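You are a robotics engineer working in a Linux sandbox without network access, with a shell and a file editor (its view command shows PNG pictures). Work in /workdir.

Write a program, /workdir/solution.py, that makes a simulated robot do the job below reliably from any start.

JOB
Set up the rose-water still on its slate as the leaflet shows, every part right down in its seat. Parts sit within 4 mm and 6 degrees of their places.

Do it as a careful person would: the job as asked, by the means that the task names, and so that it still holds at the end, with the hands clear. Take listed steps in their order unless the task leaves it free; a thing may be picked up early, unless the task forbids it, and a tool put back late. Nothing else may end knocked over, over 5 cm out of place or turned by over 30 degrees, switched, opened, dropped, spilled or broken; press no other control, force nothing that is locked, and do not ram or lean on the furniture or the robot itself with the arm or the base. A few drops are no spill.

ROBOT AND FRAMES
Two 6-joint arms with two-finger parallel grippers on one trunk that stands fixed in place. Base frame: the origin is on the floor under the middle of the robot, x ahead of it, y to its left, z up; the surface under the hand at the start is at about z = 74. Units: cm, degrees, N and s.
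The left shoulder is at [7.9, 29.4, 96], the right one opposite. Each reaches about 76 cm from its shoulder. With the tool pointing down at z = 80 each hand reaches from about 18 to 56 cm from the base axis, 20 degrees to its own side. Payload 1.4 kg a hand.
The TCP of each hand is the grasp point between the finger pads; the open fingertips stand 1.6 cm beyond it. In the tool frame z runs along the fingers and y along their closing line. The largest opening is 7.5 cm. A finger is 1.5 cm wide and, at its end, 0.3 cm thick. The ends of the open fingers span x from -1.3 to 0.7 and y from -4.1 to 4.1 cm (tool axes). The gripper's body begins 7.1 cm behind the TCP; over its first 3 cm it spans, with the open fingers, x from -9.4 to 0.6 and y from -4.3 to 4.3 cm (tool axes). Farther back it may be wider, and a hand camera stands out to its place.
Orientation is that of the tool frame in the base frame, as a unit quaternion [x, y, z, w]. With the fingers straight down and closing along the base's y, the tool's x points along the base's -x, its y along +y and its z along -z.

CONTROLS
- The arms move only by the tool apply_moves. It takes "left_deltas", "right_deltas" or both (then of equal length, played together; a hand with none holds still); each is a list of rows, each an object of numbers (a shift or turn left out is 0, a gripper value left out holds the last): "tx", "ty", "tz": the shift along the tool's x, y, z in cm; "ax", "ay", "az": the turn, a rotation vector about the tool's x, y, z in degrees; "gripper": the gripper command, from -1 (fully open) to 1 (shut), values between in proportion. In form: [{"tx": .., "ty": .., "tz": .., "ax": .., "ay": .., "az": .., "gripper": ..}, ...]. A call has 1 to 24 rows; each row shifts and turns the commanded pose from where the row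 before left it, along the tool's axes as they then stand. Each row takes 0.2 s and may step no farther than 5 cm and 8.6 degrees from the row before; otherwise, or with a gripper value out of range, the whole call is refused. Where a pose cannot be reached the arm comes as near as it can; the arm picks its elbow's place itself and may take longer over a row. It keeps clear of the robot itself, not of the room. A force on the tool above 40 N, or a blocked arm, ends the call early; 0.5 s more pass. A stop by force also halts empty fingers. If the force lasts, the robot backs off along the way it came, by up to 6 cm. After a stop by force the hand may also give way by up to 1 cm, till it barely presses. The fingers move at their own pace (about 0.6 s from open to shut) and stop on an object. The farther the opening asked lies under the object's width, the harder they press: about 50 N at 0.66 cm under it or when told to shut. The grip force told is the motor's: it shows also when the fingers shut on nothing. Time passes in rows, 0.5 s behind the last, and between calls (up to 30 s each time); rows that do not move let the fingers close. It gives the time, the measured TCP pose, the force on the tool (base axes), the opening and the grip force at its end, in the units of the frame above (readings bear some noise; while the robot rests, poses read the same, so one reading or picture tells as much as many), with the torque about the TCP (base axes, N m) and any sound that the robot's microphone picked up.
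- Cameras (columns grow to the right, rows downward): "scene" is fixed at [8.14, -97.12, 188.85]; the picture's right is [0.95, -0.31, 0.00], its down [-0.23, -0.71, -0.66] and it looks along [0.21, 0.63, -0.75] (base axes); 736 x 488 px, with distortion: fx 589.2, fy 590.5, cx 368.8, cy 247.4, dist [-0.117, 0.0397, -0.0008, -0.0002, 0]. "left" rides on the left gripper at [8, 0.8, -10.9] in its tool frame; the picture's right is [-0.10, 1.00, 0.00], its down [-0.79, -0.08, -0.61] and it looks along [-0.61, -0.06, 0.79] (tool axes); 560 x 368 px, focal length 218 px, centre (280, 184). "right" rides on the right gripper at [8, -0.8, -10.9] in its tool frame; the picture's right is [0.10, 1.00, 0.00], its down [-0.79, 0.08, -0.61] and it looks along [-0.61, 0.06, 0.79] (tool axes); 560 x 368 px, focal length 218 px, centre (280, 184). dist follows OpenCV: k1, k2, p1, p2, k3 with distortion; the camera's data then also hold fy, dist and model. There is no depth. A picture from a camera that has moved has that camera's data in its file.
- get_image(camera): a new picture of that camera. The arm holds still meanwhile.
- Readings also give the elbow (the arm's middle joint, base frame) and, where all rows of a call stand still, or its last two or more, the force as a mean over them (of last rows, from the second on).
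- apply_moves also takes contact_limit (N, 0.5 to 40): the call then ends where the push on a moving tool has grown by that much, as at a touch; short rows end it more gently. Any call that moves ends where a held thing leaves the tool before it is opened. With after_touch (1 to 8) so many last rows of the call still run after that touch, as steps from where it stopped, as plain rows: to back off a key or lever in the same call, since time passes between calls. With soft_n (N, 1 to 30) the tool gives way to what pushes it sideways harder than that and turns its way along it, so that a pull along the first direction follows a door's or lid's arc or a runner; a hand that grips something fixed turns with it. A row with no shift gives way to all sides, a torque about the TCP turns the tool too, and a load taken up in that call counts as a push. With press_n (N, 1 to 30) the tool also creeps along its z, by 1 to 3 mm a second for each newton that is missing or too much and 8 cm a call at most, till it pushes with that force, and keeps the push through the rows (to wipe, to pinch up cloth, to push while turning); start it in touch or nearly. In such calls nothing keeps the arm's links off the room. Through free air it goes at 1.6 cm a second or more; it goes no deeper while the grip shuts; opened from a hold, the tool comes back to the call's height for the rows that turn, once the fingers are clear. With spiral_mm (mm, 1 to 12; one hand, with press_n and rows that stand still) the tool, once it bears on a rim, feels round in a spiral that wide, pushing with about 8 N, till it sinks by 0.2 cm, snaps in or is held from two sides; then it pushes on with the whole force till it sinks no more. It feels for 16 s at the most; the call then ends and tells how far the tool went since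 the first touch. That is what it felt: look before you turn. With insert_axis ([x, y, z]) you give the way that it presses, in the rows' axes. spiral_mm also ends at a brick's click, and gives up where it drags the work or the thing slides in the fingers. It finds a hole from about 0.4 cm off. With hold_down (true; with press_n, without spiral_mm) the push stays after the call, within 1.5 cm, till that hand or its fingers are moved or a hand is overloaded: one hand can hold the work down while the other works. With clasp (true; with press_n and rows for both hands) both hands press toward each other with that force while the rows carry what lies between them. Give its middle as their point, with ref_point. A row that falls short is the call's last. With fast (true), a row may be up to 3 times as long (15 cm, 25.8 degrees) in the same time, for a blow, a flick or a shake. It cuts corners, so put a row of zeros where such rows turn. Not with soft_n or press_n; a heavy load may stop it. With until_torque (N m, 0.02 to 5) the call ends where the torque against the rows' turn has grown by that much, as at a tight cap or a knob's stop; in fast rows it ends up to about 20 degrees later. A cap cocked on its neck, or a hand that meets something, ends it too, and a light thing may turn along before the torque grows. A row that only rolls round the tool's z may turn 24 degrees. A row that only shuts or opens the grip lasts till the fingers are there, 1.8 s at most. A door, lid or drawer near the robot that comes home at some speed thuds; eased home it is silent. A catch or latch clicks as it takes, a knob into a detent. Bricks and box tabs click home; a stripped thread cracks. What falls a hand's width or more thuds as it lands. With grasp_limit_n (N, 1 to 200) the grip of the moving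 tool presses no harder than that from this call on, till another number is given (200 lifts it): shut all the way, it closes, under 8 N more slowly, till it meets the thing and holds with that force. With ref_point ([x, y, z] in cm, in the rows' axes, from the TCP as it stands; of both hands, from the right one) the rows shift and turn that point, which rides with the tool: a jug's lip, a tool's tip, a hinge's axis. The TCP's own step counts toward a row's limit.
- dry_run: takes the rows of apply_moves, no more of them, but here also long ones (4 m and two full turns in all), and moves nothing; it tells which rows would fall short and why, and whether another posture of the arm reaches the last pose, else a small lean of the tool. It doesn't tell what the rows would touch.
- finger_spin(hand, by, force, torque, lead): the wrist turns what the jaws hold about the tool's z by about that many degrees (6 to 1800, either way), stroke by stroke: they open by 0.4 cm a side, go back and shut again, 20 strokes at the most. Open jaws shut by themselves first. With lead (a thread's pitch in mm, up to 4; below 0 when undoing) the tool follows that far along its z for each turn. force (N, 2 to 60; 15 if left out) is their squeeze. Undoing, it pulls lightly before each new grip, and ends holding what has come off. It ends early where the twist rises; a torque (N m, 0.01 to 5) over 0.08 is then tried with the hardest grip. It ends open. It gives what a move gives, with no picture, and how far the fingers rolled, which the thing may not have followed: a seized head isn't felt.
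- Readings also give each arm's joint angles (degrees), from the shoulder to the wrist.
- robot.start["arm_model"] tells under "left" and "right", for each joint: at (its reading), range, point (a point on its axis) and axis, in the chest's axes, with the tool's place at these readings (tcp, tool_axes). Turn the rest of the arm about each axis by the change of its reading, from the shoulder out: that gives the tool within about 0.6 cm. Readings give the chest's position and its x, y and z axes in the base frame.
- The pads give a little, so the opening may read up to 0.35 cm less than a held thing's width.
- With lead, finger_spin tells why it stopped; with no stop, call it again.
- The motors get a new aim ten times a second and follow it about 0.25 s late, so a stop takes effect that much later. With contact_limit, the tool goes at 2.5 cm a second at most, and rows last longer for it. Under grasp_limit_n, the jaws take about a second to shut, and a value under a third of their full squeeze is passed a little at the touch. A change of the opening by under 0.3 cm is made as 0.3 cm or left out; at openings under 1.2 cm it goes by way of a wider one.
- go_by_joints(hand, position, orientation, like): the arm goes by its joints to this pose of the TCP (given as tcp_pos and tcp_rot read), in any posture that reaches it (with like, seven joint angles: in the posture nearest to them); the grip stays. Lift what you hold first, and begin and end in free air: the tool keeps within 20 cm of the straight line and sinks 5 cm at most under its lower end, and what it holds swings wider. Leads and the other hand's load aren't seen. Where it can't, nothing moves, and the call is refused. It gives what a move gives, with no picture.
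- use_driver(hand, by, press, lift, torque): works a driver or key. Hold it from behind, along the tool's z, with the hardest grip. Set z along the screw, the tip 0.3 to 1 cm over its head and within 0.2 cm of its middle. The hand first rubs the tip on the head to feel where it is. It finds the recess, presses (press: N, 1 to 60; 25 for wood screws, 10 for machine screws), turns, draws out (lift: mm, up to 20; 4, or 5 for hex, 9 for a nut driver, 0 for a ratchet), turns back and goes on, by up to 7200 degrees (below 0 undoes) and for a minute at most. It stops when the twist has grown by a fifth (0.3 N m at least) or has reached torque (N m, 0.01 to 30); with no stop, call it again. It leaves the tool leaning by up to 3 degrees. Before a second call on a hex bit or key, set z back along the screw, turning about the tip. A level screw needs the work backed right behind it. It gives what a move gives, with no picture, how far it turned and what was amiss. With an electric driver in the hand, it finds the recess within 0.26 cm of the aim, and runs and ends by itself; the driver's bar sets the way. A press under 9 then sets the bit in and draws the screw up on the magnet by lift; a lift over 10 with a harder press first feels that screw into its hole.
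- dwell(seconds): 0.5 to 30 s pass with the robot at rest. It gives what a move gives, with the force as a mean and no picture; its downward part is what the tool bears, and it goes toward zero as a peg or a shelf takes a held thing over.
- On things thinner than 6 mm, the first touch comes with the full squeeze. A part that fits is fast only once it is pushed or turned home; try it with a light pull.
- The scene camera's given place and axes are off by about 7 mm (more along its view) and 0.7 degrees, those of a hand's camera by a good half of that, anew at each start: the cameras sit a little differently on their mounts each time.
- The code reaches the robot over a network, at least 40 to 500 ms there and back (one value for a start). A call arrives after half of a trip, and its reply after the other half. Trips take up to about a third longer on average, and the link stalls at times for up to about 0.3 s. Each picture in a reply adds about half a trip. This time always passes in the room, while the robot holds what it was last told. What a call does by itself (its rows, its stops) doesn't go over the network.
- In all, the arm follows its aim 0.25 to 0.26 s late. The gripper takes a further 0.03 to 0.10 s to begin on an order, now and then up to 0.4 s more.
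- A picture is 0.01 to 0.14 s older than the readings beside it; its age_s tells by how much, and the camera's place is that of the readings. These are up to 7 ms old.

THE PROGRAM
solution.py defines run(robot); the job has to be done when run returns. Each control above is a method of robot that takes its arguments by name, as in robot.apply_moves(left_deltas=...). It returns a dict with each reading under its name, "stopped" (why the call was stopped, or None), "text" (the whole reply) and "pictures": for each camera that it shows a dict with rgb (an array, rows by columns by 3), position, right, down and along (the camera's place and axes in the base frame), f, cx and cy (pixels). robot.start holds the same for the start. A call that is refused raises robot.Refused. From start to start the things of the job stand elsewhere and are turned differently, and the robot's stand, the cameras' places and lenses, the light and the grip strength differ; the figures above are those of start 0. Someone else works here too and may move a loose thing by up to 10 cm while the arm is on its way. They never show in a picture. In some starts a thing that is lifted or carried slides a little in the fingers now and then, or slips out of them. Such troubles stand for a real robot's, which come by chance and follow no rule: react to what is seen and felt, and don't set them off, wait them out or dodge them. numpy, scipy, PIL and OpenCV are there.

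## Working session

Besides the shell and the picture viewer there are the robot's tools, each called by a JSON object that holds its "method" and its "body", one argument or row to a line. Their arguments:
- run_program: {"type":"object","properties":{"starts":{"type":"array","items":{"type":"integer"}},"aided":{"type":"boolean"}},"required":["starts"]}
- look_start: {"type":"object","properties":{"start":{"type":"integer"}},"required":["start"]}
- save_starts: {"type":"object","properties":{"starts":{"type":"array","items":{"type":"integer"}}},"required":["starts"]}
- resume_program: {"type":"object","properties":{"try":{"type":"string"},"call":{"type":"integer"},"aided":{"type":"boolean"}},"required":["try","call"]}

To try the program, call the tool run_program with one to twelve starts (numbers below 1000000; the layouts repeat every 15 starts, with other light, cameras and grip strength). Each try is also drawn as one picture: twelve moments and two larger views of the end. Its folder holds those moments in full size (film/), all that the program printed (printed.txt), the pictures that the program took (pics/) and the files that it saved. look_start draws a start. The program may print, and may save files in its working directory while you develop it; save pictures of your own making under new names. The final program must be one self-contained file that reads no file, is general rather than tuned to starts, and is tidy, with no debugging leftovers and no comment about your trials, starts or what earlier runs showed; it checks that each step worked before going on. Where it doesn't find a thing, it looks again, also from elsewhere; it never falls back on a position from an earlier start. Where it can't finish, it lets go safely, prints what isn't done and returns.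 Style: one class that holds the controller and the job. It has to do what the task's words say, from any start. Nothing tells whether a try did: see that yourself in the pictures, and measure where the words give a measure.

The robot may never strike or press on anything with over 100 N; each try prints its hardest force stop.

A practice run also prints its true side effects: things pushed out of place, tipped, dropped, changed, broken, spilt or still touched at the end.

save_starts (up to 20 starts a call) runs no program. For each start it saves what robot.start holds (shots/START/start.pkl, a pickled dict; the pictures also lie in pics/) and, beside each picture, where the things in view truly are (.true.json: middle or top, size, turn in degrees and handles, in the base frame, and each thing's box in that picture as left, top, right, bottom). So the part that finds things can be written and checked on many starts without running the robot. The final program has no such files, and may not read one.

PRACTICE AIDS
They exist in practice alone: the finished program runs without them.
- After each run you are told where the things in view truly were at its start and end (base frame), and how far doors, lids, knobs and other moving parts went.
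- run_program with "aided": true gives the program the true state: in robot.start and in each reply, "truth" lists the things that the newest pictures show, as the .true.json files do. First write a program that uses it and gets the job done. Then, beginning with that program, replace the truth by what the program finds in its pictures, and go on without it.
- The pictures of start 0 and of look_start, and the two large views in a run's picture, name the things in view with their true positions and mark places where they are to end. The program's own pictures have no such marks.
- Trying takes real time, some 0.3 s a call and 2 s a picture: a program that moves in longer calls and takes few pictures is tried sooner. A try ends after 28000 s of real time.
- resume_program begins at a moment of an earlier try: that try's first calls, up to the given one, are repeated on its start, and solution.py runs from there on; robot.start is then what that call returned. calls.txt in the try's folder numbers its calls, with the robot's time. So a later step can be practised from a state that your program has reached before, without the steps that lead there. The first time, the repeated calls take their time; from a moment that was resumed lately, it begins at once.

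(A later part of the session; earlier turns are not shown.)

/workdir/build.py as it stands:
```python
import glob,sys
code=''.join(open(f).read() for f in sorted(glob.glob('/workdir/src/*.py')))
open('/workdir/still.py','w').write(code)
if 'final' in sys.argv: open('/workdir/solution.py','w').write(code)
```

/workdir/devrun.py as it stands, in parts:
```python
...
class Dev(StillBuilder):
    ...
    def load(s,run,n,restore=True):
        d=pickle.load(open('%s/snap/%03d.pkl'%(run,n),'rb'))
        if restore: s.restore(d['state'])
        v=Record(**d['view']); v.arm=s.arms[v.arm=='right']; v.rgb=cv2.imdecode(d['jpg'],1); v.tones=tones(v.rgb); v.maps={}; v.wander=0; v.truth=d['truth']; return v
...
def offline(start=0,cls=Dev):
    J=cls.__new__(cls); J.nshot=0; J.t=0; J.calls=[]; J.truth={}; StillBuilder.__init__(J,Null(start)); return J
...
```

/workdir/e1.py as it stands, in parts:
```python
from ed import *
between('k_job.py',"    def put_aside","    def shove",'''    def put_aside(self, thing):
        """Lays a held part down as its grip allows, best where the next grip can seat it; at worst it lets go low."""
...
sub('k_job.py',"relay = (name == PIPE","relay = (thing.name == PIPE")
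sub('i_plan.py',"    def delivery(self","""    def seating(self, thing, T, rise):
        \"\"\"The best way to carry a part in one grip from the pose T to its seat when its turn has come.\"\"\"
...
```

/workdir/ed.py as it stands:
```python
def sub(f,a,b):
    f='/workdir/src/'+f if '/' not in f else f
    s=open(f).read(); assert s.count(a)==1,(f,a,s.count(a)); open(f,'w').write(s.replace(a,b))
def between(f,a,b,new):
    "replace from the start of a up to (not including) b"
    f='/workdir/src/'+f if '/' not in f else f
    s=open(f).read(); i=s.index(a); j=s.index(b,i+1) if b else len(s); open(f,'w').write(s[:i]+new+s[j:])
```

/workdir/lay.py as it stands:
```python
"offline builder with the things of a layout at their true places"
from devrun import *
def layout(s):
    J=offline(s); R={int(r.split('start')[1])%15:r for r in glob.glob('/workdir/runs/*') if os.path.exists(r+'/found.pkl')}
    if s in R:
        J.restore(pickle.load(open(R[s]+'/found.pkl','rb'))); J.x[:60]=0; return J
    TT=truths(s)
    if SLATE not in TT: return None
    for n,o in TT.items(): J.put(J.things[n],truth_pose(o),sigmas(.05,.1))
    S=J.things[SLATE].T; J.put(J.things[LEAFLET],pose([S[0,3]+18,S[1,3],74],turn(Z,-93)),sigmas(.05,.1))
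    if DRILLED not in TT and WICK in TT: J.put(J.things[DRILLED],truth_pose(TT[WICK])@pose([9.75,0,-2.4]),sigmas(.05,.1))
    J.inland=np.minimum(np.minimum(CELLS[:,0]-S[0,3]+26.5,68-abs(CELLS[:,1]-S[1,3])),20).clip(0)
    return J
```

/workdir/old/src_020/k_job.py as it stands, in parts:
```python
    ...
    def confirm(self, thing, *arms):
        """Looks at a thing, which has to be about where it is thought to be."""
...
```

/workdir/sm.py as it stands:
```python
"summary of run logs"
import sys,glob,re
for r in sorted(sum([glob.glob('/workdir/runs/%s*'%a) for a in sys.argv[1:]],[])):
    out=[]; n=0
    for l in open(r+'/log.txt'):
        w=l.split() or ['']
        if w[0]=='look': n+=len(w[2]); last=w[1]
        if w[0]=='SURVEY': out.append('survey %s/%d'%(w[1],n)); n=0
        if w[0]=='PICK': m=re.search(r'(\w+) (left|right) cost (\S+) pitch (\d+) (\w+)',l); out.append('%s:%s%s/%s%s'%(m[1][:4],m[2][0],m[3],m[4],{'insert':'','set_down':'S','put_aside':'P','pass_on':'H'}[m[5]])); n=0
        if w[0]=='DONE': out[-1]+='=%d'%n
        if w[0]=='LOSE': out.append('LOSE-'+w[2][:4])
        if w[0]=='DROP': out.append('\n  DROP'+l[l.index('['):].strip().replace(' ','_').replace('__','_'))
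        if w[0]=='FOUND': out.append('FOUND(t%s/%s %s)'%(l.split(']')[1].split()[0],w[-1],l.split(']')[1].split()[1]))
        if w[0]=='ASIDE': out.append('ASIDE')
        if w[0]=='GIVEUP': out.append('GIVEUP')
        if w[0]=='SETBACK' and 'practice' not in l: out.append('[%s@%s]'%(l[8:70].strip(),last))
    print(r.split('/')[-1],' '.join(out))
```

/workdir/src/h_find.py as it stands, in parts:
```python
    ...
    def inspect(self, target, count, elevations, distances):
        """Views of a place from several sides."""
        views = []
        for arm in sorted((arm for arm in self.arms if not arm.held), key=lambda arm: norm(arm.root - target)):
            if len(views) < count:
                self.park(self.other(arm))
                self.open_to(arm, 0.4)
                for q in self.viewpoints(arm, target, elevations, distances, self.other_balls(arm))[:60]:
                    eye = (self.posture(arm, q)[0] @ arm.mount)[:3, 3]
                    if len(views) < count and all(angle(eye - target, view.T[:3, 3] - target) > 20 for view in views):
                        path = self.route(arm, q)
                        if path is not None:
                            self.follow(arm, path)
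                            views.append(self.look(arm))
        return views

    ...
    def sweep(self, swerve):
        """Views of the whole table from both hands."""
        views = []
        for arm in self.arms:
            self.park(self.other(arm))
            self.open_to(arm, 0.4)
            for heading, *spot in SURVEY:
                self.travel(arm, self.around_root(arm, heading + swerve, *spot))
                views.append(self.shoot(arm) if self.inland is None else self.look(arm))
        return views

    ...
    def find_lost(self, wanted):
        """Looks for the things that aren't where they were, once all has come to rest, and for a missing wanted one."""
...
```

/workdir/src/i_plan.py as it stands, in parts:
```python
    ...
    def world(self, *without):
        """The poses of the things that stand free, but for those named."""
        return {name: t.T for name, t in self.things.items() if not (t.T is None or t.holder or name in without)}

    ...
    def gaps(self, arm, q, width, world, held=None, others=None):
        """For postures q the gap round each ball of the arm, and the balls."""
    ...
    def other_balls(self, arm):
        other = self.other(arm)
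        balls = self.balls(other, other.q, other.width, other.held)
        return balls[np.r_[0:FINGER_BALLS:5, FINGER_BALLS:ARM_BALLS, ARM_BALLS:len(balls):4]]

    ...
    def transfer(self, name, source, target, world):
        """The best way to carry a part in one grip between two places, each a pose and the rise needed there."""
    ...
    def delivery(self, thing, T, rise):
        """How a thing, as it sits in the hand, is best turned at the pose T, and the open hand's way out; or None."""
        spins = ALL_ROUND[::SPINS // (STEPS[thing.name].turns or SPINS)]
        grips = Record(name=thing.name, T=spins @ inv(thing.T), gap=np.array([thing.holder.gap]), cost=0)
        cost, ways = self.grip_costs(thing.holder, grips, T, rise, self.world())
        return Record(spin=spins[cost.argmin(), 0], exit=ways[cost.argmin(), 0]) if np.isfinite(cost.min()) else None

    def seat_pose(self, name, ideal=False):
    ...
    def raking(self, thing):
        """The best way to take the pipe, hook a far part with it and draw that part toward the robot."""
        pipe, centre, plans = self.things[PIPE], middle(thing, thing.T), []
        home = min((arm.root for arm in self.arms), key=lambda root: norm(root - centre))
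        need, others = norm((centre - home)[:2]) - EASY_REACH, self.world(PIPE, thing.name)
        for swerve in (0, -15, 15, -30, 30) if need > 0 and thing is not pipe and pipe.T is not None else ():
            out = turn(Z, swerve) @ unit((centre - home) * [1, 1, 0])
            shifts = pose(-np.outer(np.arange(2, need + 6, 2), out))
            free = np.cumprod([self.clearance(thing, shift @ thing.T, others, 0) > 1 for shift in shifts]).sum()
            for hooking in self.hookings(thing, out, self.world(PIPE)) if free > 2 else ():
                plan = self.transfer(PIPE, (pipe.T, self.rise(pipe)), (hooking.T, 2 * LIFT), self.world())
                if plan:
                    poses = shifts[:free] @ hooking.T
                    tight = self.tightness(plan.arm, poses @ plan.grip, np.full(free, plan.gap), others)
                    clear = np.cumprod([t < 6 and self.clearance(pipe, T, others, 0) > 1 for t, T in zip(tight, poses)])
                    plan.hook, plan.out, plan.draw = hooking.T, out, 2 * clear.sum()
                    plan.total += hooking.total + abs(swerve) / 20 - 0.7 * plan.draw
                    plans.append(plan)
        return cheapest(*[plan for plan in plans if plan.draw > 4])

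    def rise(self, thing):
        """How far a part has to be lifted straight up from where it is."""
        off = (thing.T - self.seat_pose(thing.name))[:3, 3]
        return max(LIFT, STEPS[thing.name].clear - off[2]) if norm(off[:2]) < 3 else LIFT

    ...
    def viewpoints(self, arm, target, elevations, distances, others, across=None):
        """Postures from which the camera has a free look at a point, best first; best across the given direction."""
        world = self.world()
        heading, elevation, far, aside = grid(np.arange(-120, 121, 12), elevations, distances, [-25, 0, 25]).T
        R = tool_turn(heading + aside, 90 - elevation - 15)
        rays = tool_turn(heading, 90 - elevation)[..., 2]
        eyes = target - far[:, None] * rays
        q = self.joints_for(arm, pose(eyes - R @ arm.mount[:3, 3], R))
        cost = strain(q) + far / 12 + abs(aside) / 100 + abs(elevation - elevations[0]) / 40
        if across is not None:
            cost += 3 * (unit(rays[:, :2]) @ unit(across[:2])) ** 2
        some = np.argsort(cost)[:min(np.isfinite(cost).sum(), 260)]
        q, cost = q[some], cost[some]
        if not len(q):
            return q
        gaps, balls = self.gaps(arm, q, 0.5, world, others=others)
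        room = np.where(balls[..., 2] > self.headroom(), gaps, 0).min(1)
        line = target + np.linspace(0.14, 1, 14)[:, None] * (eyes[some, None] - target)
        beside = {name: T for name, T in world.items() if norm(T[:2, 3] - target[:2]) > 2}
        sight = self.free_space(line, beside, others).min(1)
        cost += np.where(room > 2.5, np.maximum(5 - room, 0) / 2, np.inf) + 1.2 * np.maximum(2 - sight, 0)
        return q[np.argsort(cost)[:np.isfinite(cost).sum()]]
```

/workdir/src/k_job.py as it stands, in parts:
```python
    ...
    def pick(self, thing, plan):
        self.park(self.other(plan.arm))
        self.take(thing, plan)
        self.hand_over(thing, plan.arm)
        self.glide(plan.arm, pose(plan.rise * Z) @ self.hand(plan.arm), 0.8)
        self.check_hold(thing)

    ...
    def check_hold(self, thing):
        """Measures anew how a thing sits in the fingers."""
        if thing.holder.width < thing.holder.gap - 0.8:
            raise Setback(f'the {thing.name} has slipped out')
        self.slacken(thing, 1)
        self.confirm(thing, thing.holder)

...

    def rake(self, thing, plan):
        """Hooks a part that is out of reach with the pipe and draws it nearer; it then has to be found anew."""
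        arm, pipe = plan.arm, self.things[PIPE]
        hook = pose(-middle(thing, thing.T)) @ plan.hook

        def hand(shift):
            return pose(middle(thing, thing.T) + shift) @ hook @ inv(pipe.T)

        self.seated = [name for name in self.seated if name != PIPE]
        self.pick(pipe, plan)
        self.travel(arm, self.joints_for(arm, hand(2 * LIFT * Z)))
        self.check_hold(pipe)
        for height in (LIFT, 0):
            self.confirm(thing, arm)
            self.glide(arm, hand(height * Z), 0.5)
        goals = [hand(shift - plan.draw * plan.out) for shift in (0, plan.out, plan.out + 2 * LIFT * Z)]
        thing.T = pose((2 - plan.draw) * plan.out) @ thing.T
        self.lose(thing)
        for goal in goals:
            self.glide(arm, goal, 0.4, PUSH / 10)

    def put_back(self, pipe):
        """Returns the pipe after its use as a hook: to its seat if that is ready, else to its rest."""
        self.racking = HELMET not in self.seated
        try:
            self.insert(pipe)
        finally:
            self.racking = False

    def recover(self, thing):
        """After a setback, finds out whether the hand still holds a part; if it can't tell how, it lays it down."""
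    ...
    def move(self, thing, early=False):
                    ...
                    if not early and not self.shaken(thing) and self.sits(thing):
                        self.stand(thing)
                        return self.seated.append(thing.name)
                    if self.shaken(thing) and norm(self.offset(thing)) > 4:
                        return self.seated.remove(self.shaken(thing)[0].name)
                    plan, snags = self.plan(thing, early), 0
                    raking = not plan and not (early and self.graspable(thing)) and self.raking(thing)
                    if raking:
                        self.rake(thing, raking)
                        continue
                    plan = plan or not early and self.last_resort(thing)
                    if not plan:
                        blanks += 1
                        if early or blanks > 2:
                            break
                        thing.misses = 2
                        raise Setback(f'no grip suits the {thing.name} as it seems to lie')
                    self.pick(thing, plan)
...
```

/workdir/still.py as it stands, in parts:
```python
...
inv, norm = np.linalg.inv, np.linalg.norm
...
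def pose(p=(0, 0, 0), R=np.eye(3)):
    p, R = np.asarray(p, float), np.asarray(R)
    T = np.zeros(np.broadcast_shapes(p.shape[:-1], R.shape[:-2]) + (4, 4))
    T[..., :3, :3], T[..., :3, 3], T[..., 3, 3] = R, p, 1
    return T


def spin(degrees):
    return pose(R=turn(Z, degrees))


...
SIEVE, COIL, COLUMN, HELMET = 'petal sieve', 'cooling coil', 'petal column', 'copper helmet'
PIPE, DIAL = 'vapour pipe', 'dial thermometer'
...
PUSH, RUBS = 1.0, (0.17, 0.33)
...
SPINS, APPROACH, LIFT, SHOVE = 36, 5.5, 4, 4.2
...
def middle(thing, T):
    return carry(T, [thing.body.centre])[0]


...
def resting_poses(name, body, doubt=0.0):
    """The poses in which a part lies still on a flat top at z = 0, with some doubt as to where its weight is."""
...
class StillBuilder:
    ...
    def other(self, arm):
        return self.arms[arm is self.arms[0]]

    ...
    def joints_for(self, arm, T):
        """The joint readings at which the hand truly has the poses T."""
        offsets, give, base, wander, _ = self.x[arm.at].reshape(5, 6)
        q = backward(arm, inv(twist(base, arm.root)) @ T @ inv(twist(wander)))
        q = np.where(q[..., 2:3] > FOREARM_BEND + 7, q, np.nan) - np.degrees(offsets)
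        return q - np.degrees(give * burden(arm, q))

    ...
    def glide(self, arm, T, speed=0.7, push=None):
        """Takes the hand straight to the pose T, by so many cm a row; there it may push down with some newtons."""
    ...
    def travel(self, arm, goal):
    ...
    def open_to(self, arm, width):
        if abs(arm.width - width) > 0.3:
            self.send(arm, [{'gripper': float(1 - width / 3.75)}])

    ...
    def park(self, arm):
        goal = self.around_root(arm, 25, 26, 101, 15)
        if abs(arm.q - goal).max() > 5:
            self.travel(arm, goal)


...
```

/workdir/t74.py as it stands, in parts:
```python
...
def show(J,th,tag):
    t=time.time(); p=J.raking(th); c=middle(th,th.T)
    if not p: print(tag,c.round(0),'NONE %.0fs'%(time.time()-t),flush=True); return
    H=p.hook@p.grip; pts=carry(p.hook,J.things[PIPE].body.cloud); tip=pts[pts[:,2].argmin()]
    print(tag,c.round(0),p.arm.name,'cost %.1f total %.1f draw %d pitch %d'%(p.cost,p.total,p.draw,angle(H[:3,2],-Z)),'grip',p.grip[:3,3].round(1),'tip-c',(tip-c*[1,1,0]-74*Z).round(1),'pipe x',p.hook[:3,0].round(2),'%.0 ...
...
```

{"method": "resume_program", "body": {
  "try": "038_start56",
  "call": 406,
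  "aided": true
}}

```text
start 56: the program crashed; ended at 1567 s after 191 calls; force stops 0; side effects: none; picture: runs/046_start56/film.png
truly, at the start (base frame, cm): spirit burner middle [41.9, 22.5, 75.6], turned -13.0 degrees; wick holder middle [61.8, -12.0, 77.9], turned -90.0 degrees; black stove ring middle [62.5, 37.8, 78.0], turned 8.0 degrees; copper boiler middle [46.6, 42.5, 78.4], turned -79.0 degrees; petal sieve middle [47.8, 58.0, 75.4], turned 143.0 degrees; petal column middle [79.1, 40.3, 76.9], turned -148.0 degrees; copper helmet middle [33.3, 39.7, 77.4], turned -92.0 degrees; receiving bottle middle [39.2, -16.6, 77.3], turned -5.0 degrees; steel drip cone middle [61.7, -39.7, 75.9], turned -18.0 degrees; black tripod middle [37.9, -32.5, 79.9], turned 123.0 degrees; cooler pot middle [48.8, -14.9, 77.8], turned 140.0 degrees; cooling coil middle [69.7, -10.2, 79.9], turned -92.0 degrees; vapour pipe middle [34.9, 5.1, 79.7], turned -93.0 degrees; dial thermometer middle [69.2, -23.4, 75.5], turned 164.0 degrees; stepped rest middle [34.9, 5.1, 77.4], turned -93.0 degrees; slate base middle [54.8, 10.0, 75.3], turned -90.0 degrees
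truly, at the end (base frame, cm): black stove ring middle [54.8, 17.4, 79.8], turned -10.0 degrees; copper boiler middle [54.8, 17.4, 87.2], turned -91.0 degrees; petal sieve middle [54.8, 17.4, 91.2], turned 93.0 degrees; petal column middle [82.7, 52.6, 77.0], turned 92.0 degrees; copper helmet middle [33.3, 39.7, 77.4], turned -92.0 degrees; receiving bottle middle [54.8, 1.5, 79.1], turned 11.0 degrees; steel drip cone middle [54.9, 1.7, 82.5], turned 20.0 degrees; black tripod middle [54.8, 1.5, 81.7], turned 149.0 degrees; cooler pot middle [54.8, 1.5, 90.8], turned 144.0 degrees; cooling coil middle [54.8, 1.5, 91.7], turned -80.0 degrees; vapour pipe middle [61.9, 55.7, 74.9], turned -4.0 degrees; dial thermometer middle [69.2, -23.4, 75.5], turned 164.0 degrees; stepped rest middle [34.9, 5.1, 77.4], turned -93.0 degrees
Setback: the vapour pipe can't be seated as it is held.
Setback: the vapour pipe can't be seated as it is held.
Setback: the petal column isn't where it was.
Setback: no grip suits the petal column as it seems to lie.
Setback: no grip suits the petal column as it seems to lie.
CHECK ['hold unseen', 'colu [ 27.9  35.1 -16.9] tilt 91', 'helm [-21.5  22.2 -21.8] tilt 0', 'pipe [  7.1  46.2 -23.3] tilt 95', 'ther [ 14.4 -40.9 -31. ] tilt 0', 'pipe yaw -4.0'] looks 238
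Traceback (most recent call last):
  File "solution.py", line 3, in run
    def run(robot): carry_on(robot,'038_start56',161)
                    ~~~~~~~~^^^^^^^^^^^^^^^^^^^^^^^^^
  File "/workdir/devjob.py", line 123, in carry_on
    for name in J.undone()[:1]: J.say('MOVE',name); J.move(J.things[name])
                                                    ~~~~~~^^^^^^^^^^^^^^^^
  File "/workdir/devjob.py", line 30, in move
    try: super().move(th,early)
         ~~~~~~~~~~~~^^^^^^^^^^
  File "/workdir/still.py", line 2363, in move
    raise Setback(f'the {thing.name} could not be {"found" if thing.T is None else "seated"}')
still.Setback: the petal column could not be seated
```

```bash
cd /workdir && awk '/^RAKE/{f=1} f' runs/046_start56/log.txt | grep -v '^ look [0-9]* [rl]  $' | cut -c1-170 | head -70
```

```text
RAKE petal column [86.9  46.66 76.89] draw 24 total -8.6
PICK vapour pipe left cost 4.0 pitch 76 insert t=971
 look 176 l 0.67/68  true c[34.9, 5.1, 79.7] foot 74.6 tilt 0
  glide err [-0.07  0.04 -0.02] 0.1 
 look 177 l 0.68/60  true c[34.9, 5.1, 79.7] foot 74.6 tilt 0
  glide err [ 0.11 -0.06  0.09] 0.2 
 look 178 l 0.65/47  true c[34.9, 5.1, 79.7] foot 74.6 tilt 0
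  glide err [-0.06  0.1  -0.17] 0.4 
 look 179 l 0.60/98  true c[34.9, 5.2, 83.5] foot 78.3 tilt 1
 width 1.16 gap 1.3
 look 180 l 0.61/122  true c[85.4, 45.9, 86.1] foot 79.7 tilt 9
 look 181 l 0.58/16  true c[86.5, 46.2, 77.0] foot 73.7 tilt 91
  glide err [ 0.1  -0.14  0.03] 0.8 
 look 182** l 0.49/68  true c[86.5, 46.2, 77.0] foot 73.7 tilt 91
  glide err [ 0.2  -0.1   0.17] 0.1 
LOSE petal column [67.28 49.81 76.9 ] [86.5, 46.2, 77.0]
  glide err [-0.03 -0.07  0.1 ] 0.5 
  glide err [ 0.05 -0.11  0.01] 0.5 
  glide err [-0.05  0.02 -0.1 ] 0.2 
RECOVER width 1.16
 look 183 l 0.62/135  true c[63.1, 47.6, 87.3] foot 81.6 tilt 4
INSERT vapour pipe
SETBACK the vapour pipe can't be seated as it is held.
RECOVER width 1.16
 look 184 l 0.62/135  true c[63.1, 47.6, 87.4] foot 81.6 tilt 4
INSERT vapour pipe
SETBACK the vapour pipe can't be seated as it is held.
RECOVER width 1.16
 look 185 l 0.62/135  true c[63.1, 47.6, 87.4] foot 81.7 tilt 4
ASIDE vapour pipe 0
SET_DOWN vapour pipe [61.41 51.2  74.6 ] [0.12 0.95 0.29] False
 look 186 l 0.57/134  true c[62.0, 56.0, 80.1] foot 77.3 tilt 72
  glide err [ 0.18 -0.1   0.01] 0.9 
  glide err [-0.04  0.07 -0.24] 0.3 
  glide err [0.08 0.   0.14] 0.9 
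LOSE vapour pipe [61.39 51.29 74.6 ] [62.0, 56.0, 80.1]
SEARCH ['pipe', 'colu'] pipe[61.9 56.  74.7] t95 0.78/0.63 colu[81.8 49.5 76.8] t90 0.57/0.45 colu[78.2 49.2 77.6] t60 0.34/0.22 pipe[62.6 59.8 74.7] t94 0.33/0.24
FOUND vapour pipe [61.86 55.95 74.65] 95 0.63 true [61.9, 55.7, 74.9] 95
SEARCH ['colu'] colu[81.8 49.5 76.7] t90 0.56/0.44 colu[78.  49.  77.7] t60 0.36/0.23 colu[54.7 17.6 93.8] t6 0.22/0.13 colu[64.  48.7 77.5] t55 0.16/0.07
FOUND petal column [81.85 49.46 76.74] 90 0.44 true [81.7, 49.3, 77.0] 91
PICK petal column left cost 12.4 pitch 71 put_aside t=1155
 look 191** l 0.48/144  true c[81.7, 49.3, 77.0] foot 72.7 tilt 91
  glide err [-0.05  0.08 -0.08] 0.2 
 look 192** l 0.46/157  true c[81.7, 49.3, 77.0] foot 72.7 tilt 91
  glide err [0.07 0.   0.06] 0.4 
 look 193** l 0.43/177  true c[81.7, 49.3, 77.0] foot 72.7 tilt 91
  glide err [-0.02 -0.09  0.  ] 0.4 
 look 194** l 0.44/177  true c[81.7, 49.3, 77.0] foot 72.7 tilt 91
  glide err [ 0.14 -0.17 -0.  ] 0.3 
  glide err [0.14 0.02 0.06] 0.8 
 look 195 l 0.07/169 0.07/171 0.07/171  true c[82.7, 52.6, 77.0] foot 73.9 tilt 91 colu:0.07/169 colu:0.07/171 colu:0.07/171
SETBACK the petal column isn't where it was.
RECOVER width 0.0
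 look 196 l 0.07/170 0.07/169 0.07/169  true c[82.7, 52.6, 77.0] foot 73.9 tilt 91 colu:0.07/170 colu:0.07/169 colu:0.07/169
LOSE petal column [78.64 50.36 80.9 ] [82.7, 52.6, 77.0]
SEARCH ['colu'] colu[54.8 17.6 93.8] t0 0.06/-0.03 colu[81.5 49.9 77.6] t66 0.05/-0.04
SEARCH ['colu'] colu[83.1 52.7 76.9] t91 0.59/0.50 colu[54.6 17.7 94. ] t2 0.31/0.22 colu[60.3 20.5 93.6] t92 0.17/0.13 colu[55.5 16.7 97. ] t146 0.16/0.12
SEARCH ['colu'] colu[83.1 52.7 76.9] t91 0.59/0.51 colu[54.6 17.7 94. ] t2 0.31/0.22 colu[57.3 21.7 94.2] t23 0.18/0.14 colu[59.6 22.5 93.8] t71 0.16/0.11
FOUND petal column [83.11 52.7  76.88] 91 0.51 true [82.7, 52.6, 77.0] 91
SETBACK no grip suits the petal column as it seems to lie.
LOSE petal column [86.01 52.83 76.94] [82.7, 52.6, 77.0]
SEARCH ['colu'] colu[54.8 17.6 93.8] t0 0.06/-0.03 colu[83.1 52.7 77.6] t68 0.05/-0.04
SEARCH ['colu'] colu[83.2 52.8 76.8] t91 0.60/0.51 colu[54.8 17.6 93.8] t5 0.31/0.22 colu[79.1 52.1 77.7] t60 0.29/0.23 colu[56.5 15.6 96.2] t66 0.20/0.15
SEARCH ['colu'] colu[83.2 52.8 76.8] t91 0.60/0.51 colu[79.1 52.1 77.7] t60 0.29/0.23 colu[56.  16.  96.4] t25 0.20/0.15 colu[55.8 19.7 93.2] t56 0.19/0.14
FOUND petal column [83.18 52.75 76.82] 91 0.51 true [82.7, 52.6, 77.0] 91
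SETBACK no grip suits the petal column as it seems to lie.
LOSE petal column [86.08 52.79 76.88] [82.7, 52.6, 77.0]
SEARCH ['colu'] colu[54.8 17.6 93.8] t0 0.06/-0.03 colu[83.2 52.8 77.6] t68 0.05/-0.04
SEARCH ['colu'] colu[83.2 52.7 76.8] t91 0.59/0.50 colu[54.8 17.4 93.7] t1 0.30/0.21 colu[79.  52.1 77.7] t60 0.29/0.23 colu[59.5 21.1 94.2] t97 0.19/0.14
SEARCH ['colu'] colu[83.2 52.7 76.9] t91 0.59/0.51 colu[54.8 17.4 93.7] t1 0.30/0.21 colu[85.4 51.3 77.7] t60 0.18/0.14 colu[53.8 16.4 95.2] t39 0.18/0.14
```

View /workdir/runs/046_start56/film.png

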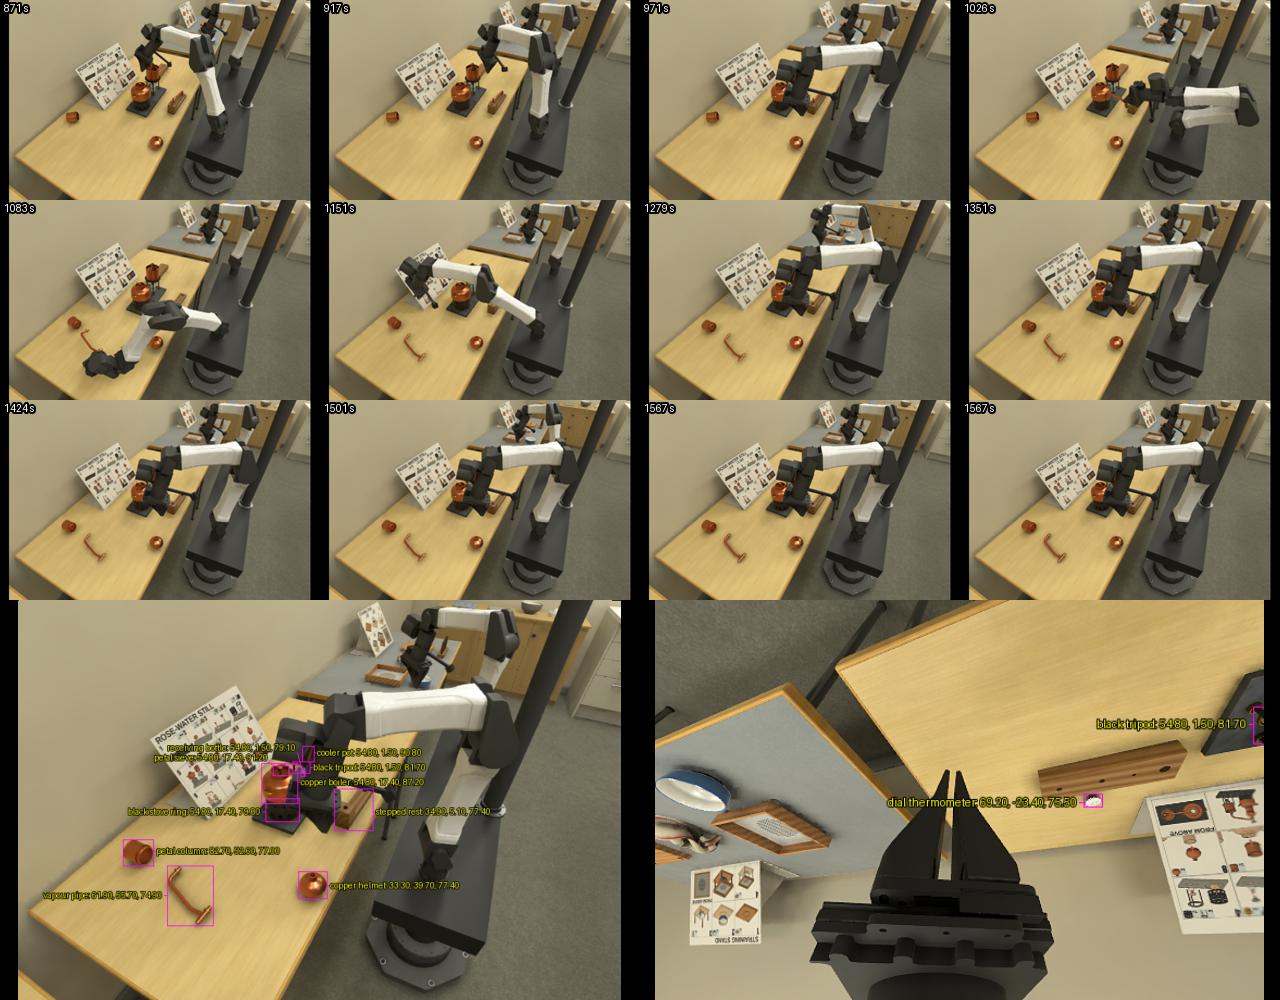

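```bash
cd /workdir && python3 - <<'E'
from ed import *
between('k_job.py','    def rake(self','    def put_back(self','''    def rake(self, thing, plan):
        """Hooks a part with the held pipe and draws it nearer; it then has to be found anew."""
        arm, pipe = plan.arm, self.things[PIPE]
        hook = pose(-middle(thing, thing.T)) @ plan.hook

        def hand(shift):
            return pose(middle(thing, thing.T) + shift) @ hook @ inv(pipe.T)

        self.travel(arm, self.joints_for(arm, hand(2 * LIFT * Z)))
        self.check_hold(pipe)
        for height in (LIFT, 0):
            self.confirm(thing, arm)
            self.glide(arm, hand(height * Z), 0.5)
        goals = [hand(shift - plan.draw * plan.out) for shift in (0, plan.out, plan.out + 2 * LIFT * Z)]
        thing.T, thing.misses = pose(-0.7 * plan.draw * plan.out) @ thing.T, 2
        for goal in goals:
            self.glide(arm, goal, 0.4, PUSH / 10)
        self.check_hold(pipe)

    def fetch(self, thing, plan):
        """Takes the pipe and rakes with it until a part that was out of reach can be gripped in an ordinary way."""
        self.seated = [name for name in self.seated if name != PIPE]
        self.pick(self.things[PIPE], plan)
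        for _ in range(5):
            if plan:
                self.rake(thing, plan)
                self.find_lost(thing)
                plan = thing.T is not None and not self.plan(thing, False) and self.raking(thing)

''')
sub('k_job.py','''                        self.rake(thing, raking)
''','''                        self.fetch(thing, raking)
''')
sub('i_plan.py','''                plan = self.transfer(PIPE, (pipe.T, self.rise(pipe)), (hooking.T, 2 * LIFT), self.world())
''','''                if pipe.holder:
                    way = self.delivery(pipe, hooking.T, 2 * LIFT)
                    plan = way and Record(arm=pipe.holder, grip=inv(pipe.T), gap=pipe.holder.gap, total=way.cost)
                else:
                    plan = self.transfer(PIPE, (pipe.T, self.rise(pipe)), (hooking.T, 2 * LIFT), self.world())
''')
sub('i_plan.py','''"""The best way to take the pipe, hook a far part with it and draw that part toward the robot."""''','''"""The best way to hook a far part with the pipe, taken or already held, and draw it toward the robot."""''')
sub('i_plan.py','''        return Record(spin=spins[cost.argmin(), 0], exit=ways[cost.argmin(), 0]) if np.isfinite(cost.min()) else None
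''','''        best = cost.argmin(), 0
        return Record(spin=spins[best], exit=ways[best], cost=cost[best]) if np.isfinite(cost[best]) else None
''')
sub('i_plan.py','''        gaps, balls = self.gaps(arm, q, 0.5, world, others=others)
''','''        gaps, balls = self.gaps(arm, q, 0.5, world, arm.held, others)
''')
sub('h_find.py','''        for arm in sorted((arm for arm in self.arms if not arm.held), key=lambda arm: norm(arm.root - target)):
            if len(views) < count:
                self.park(self.other(arm))
                self.open_to(arm, 0.4)
''','''        for arm in sorted(self.arms, key=lambda arm: norm(arm.root - target)):
            if len(views) < count:
                self.park(self.other(arm))
                if not arm.held:
                    self.open_to(arm, 0.4)
''')
sub('h_find.py','''        """Views of the whole table from both hands."""
        views = []
        for arm in self.arms:
''','''        """Views of the whole table from the free hands."""
        views = []
        for arm in (arm for arm in self.arms if not arm.held):
''')
E
python3 build.py; cat > t76.py <<'E'
from t74 import *
J=offline(11); J.load('runs/046_start56',183); c=J.things[COLUMN]; arm=J.arms[0]
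for xy,yaw in (((81.7,49.3),10),((81.7,49.3),60),((81.7,49.3),100),((78,47),140)):
    T=spin(yaw)@[T for T in resting_poses(COLUMN,c.body) if abs(T[2,2])<.2][0]; c.T=pose([*(np.array(xy)-middle(c,T)[:2]),74])@T; J.lost={}
    q=J.plan(c,False); print('plan',q and round(q.total,1),end=' '); show(J,c,'yaw %d'%yaw)
c.T=None
for tgt in ([70,47,76],[81,49,76]):
    print(tgt,[len(J.viewpoints(arm,np.array(tgt,float),*a,J.other_balls(arm))) for a in (([58,45,70],[30,36,44]),([50,35,65,80],[19,23,28,36]))])
E
python3 t76.py
```

```text
plan None Traceback (most recent call last):
  File "/workdir/t76.py", line 5, in <module>
    q=J.plan(c,False); print('plan',q and round(q.total,1),end=' '); show(J,c,'yaw %d'%yaw)
                                                                     ~~~~^^^^^^^^^^^^^^^^^^
  File "/workdir/t74.py", line 8, in show
    print(tag,c.round(0),p.arm.name,'cost %.1f total %.1f draw %d pitch %d'%(p.cost,p.total,p.draw,angle(H[:3,2],-Z)),'grip',p.grip[:3,3].round(1),'tip-c',(tip-c*[1,1,0]-74*Z).round(1),'pipe x',p.hook[:3,0].round(2),'%.0fs'%(time.time()-t),flush=True)
                                                                             ^^^^^^
AttributeError: 'types.SimpleNamespace' object has no attribute 'cost'
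```

```bash
cd /workdir && sed -i "s/%(p.cost,p.total/%(getattr(p,'cost',0),p.total/" t74.py && python3 t76.py
```

```text
plan None yaw 10 [82. 49. 77.] left cost 0.0 total -7.9 draw 20 pitch 72 grip [-8.3 -0.1  9.5] tip-c [ 5.2 -1.4  0.7] pipe x [ 0.94 -0.26 -0.21] 5s
plan None yaw 60 [82. 49. 77.] left cost 0.0 total -8.7 draw 20 pitch 83 grip [-8.3 -0.1  9.5] tip-c [6.6 1.8 0.8] pipe x [0.97 0.25 0.  ] 5s
plan None yaw 100 [82. 49. 77.] left cost 0.0 total -9.0 draw 20 pitch 72 grip [-8.3 -0.1  9.5] tip-c [5.9 1.6 1.3] pipe x [ 0.95  0.24 -0.21] 6s
plan 6.9 yaw 140 [78. 47. 77.] left cost 0.0 total -5.4 draw 14 pitch 72 grip [-8.3 -0.1  9.5] tip-c [6.6 1.6 0.7] pipe x [ 0.95  0.22 -0.21] 5s
[70, 47, 76] [14, 0]
[81, 49, 76] [0, 0]
```

```bash
cd /workdir && python3 - <<'E'
from ed import *
sub('h_find.py','''                for q in self.viewpoints(arm, target, elevations, distances, self.other_balls(arm))[:60]:
''','''                ranges = np.add(distances, 18 * bool(arm.held))
                for q in self.viewpoints(arm, target, elevations, ranges, self.other_balls(arm))[:60]:
''')
E
python3 build.py; sed -i 's/\[30,36,44\]/[48,54,62]/; s/\[19,23,28,36\]/[37,41,46,54]/' t76.py; python3 t76.py | tail -2; cat solution.py
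```

```text
[70, 47, 76] [22, 15]
[81, 49, 76] [0, 13]
import sys; sys.path.insert(0,'/workdir')
from devjob import *
def run(robot): carry_on(robot,'038_start56',161)
```

{"method": "resume_program", "body": {
  "try": "038_start56",
  "call": 406,
  "aided": true
}}

```text
start 56: the program ran to its end; ended at 1927 s after 400 calls; force stops 0; side effects: none; picture: runs/047_start56/film.png
truly, at the start (base frame, cm): spirit burner middle [41.9, 22.5, 75.6], turned -13.0 degrees; wick holder middle [61.8, -12.0, 77.9], turned -90.0 degrees; black stove ring middle [62.5, 37.8, 78.0], turned 8.0 degrees; copper boiler middle [46.6, 42.5, 78.4], turned -79.0 degrees; petal sieve middle [47.8, 58.0, 75.4], turned 143.0 degrees; petal column middle [79.1, 40.3, 76.9], turned -148.0 degrees; copper helmet middle [33.3, 39.7, 77.4], turned -92.0 degrees; receiving bottle middle [39.2, -16.6, 77.3], turned -5.0 degrees; steel drip cone middle [61.7, -39.7, 75.9], turned -18.0 degrees; black tripod middle [37.9, -32.5, 79.9], turned 123.0 degrees; cooler pot middle [48.8, -14.9, 77.8], turned 140.0 degrees; cooling coil middle [69.7, -10.2, 79.9], turned -92.0 degrees; vapour pipe middle [34.9, 5.1, 79.7], turned -93.0 degrees; dial thermometer middle [69.2, -23.4, 75.5], turned 164.0 degrees; stepped rest middle [34.9, 5.1, 77.4], turned -93.0 degrees; slate base middle [54.8, 10.0, 75.3], turned -90.0 degrees
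truly, at the end (base frame, cm): black stove ring middle [54.8, 17.4, 79.8], turned -10.0 degrees; copper boiler middle [54.8, 17.4, 87.2], turned -91.0 degrees; petal column middle [54.7, 17.4, 93.7], turned 159.0 degrees; copper helmet middle [54.7, 17.5, 99.2], turned -133.0 degrees; receiving bottle middle [54.8, 1.5, 79.1], turned 11.0 degrees; black tripod middle [54.8, 1.5, 81.7], turned 149.0 degrees; cooler pot middle [54.8, 1.5, 90.8], turned 144.0 degrees; cooling coil middle [54.8, 1.5, 91.7], turned -80.0 degrees; vapour pipe middle [54.8, 9.5, 101.5], turned -90.0 degrees; dial thermometer middle [54.8, 17.5, 106.6], turned -151.0 degrees; stepped rest middle [35.0, 5.0, 77.4], turned -89.0 degrees
Setback: the vapour pipe won't go into its seat.
Setback: the vapour pipe won't go into its seat.
Setback: the left hand can't reach there.
Setback: the stepped rest isn't where it was.
CHECK all good looks 312
```

```bash
cd /workdir && cp -r src old/src_ctx12b && wc -l src/*.py && cat solution.py && cat build.py && python3 sm.py 047 2>&1 | tail -60
```

```text
   232 src/a_geo.py
    84 src/b_models.py
    87 src/c_arm.py
   234 src/d_image.py
   176 src/e_grips.py
   149 src/f_class.py
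   201 src/g_see.py
   307 src/h_find.py
   461 src/i_plan.py
   103 src/j_move.py
   371 src/k_job.py
     3 src/z_run.py
  2408 total
import sys; sys.path.insert(0,'/workdir')
from devjob import *
def run(robot): carry_on(robot,'038_start56',161)
import glob,sys
code=''.join(open(f).read() for f in sorted(glob.glob('/workdir/src/*.py')))
open('/workdir/still.py','w').write(code)
if 'final' in sys.argv: open('/workdir/solution.py','w').write(code)
047_start56 FOUND(t91/91 0.49) pipe:l3.4/68 LOSE-colu FOUND(t91/91 0.47) [the vapour pipe won't go into its seat.@210] [the vapour pipe won't go into its seat.@231] ASIDE [the left hand can't reach there.@233] ASIDE LOSE-pipe FOUND(t94/95 0.63) colu:l6.6/60S colu:l1.7/26 [the stepped rest isn't where it was.@246**] LOSE-rest FOUND(t0/0 0.63) colu:l1.7/30=12 helm:l0.8/39=13 pipe:l24.7/5H=18 ther:r3.0/54S ther:r1.7/28=13
```

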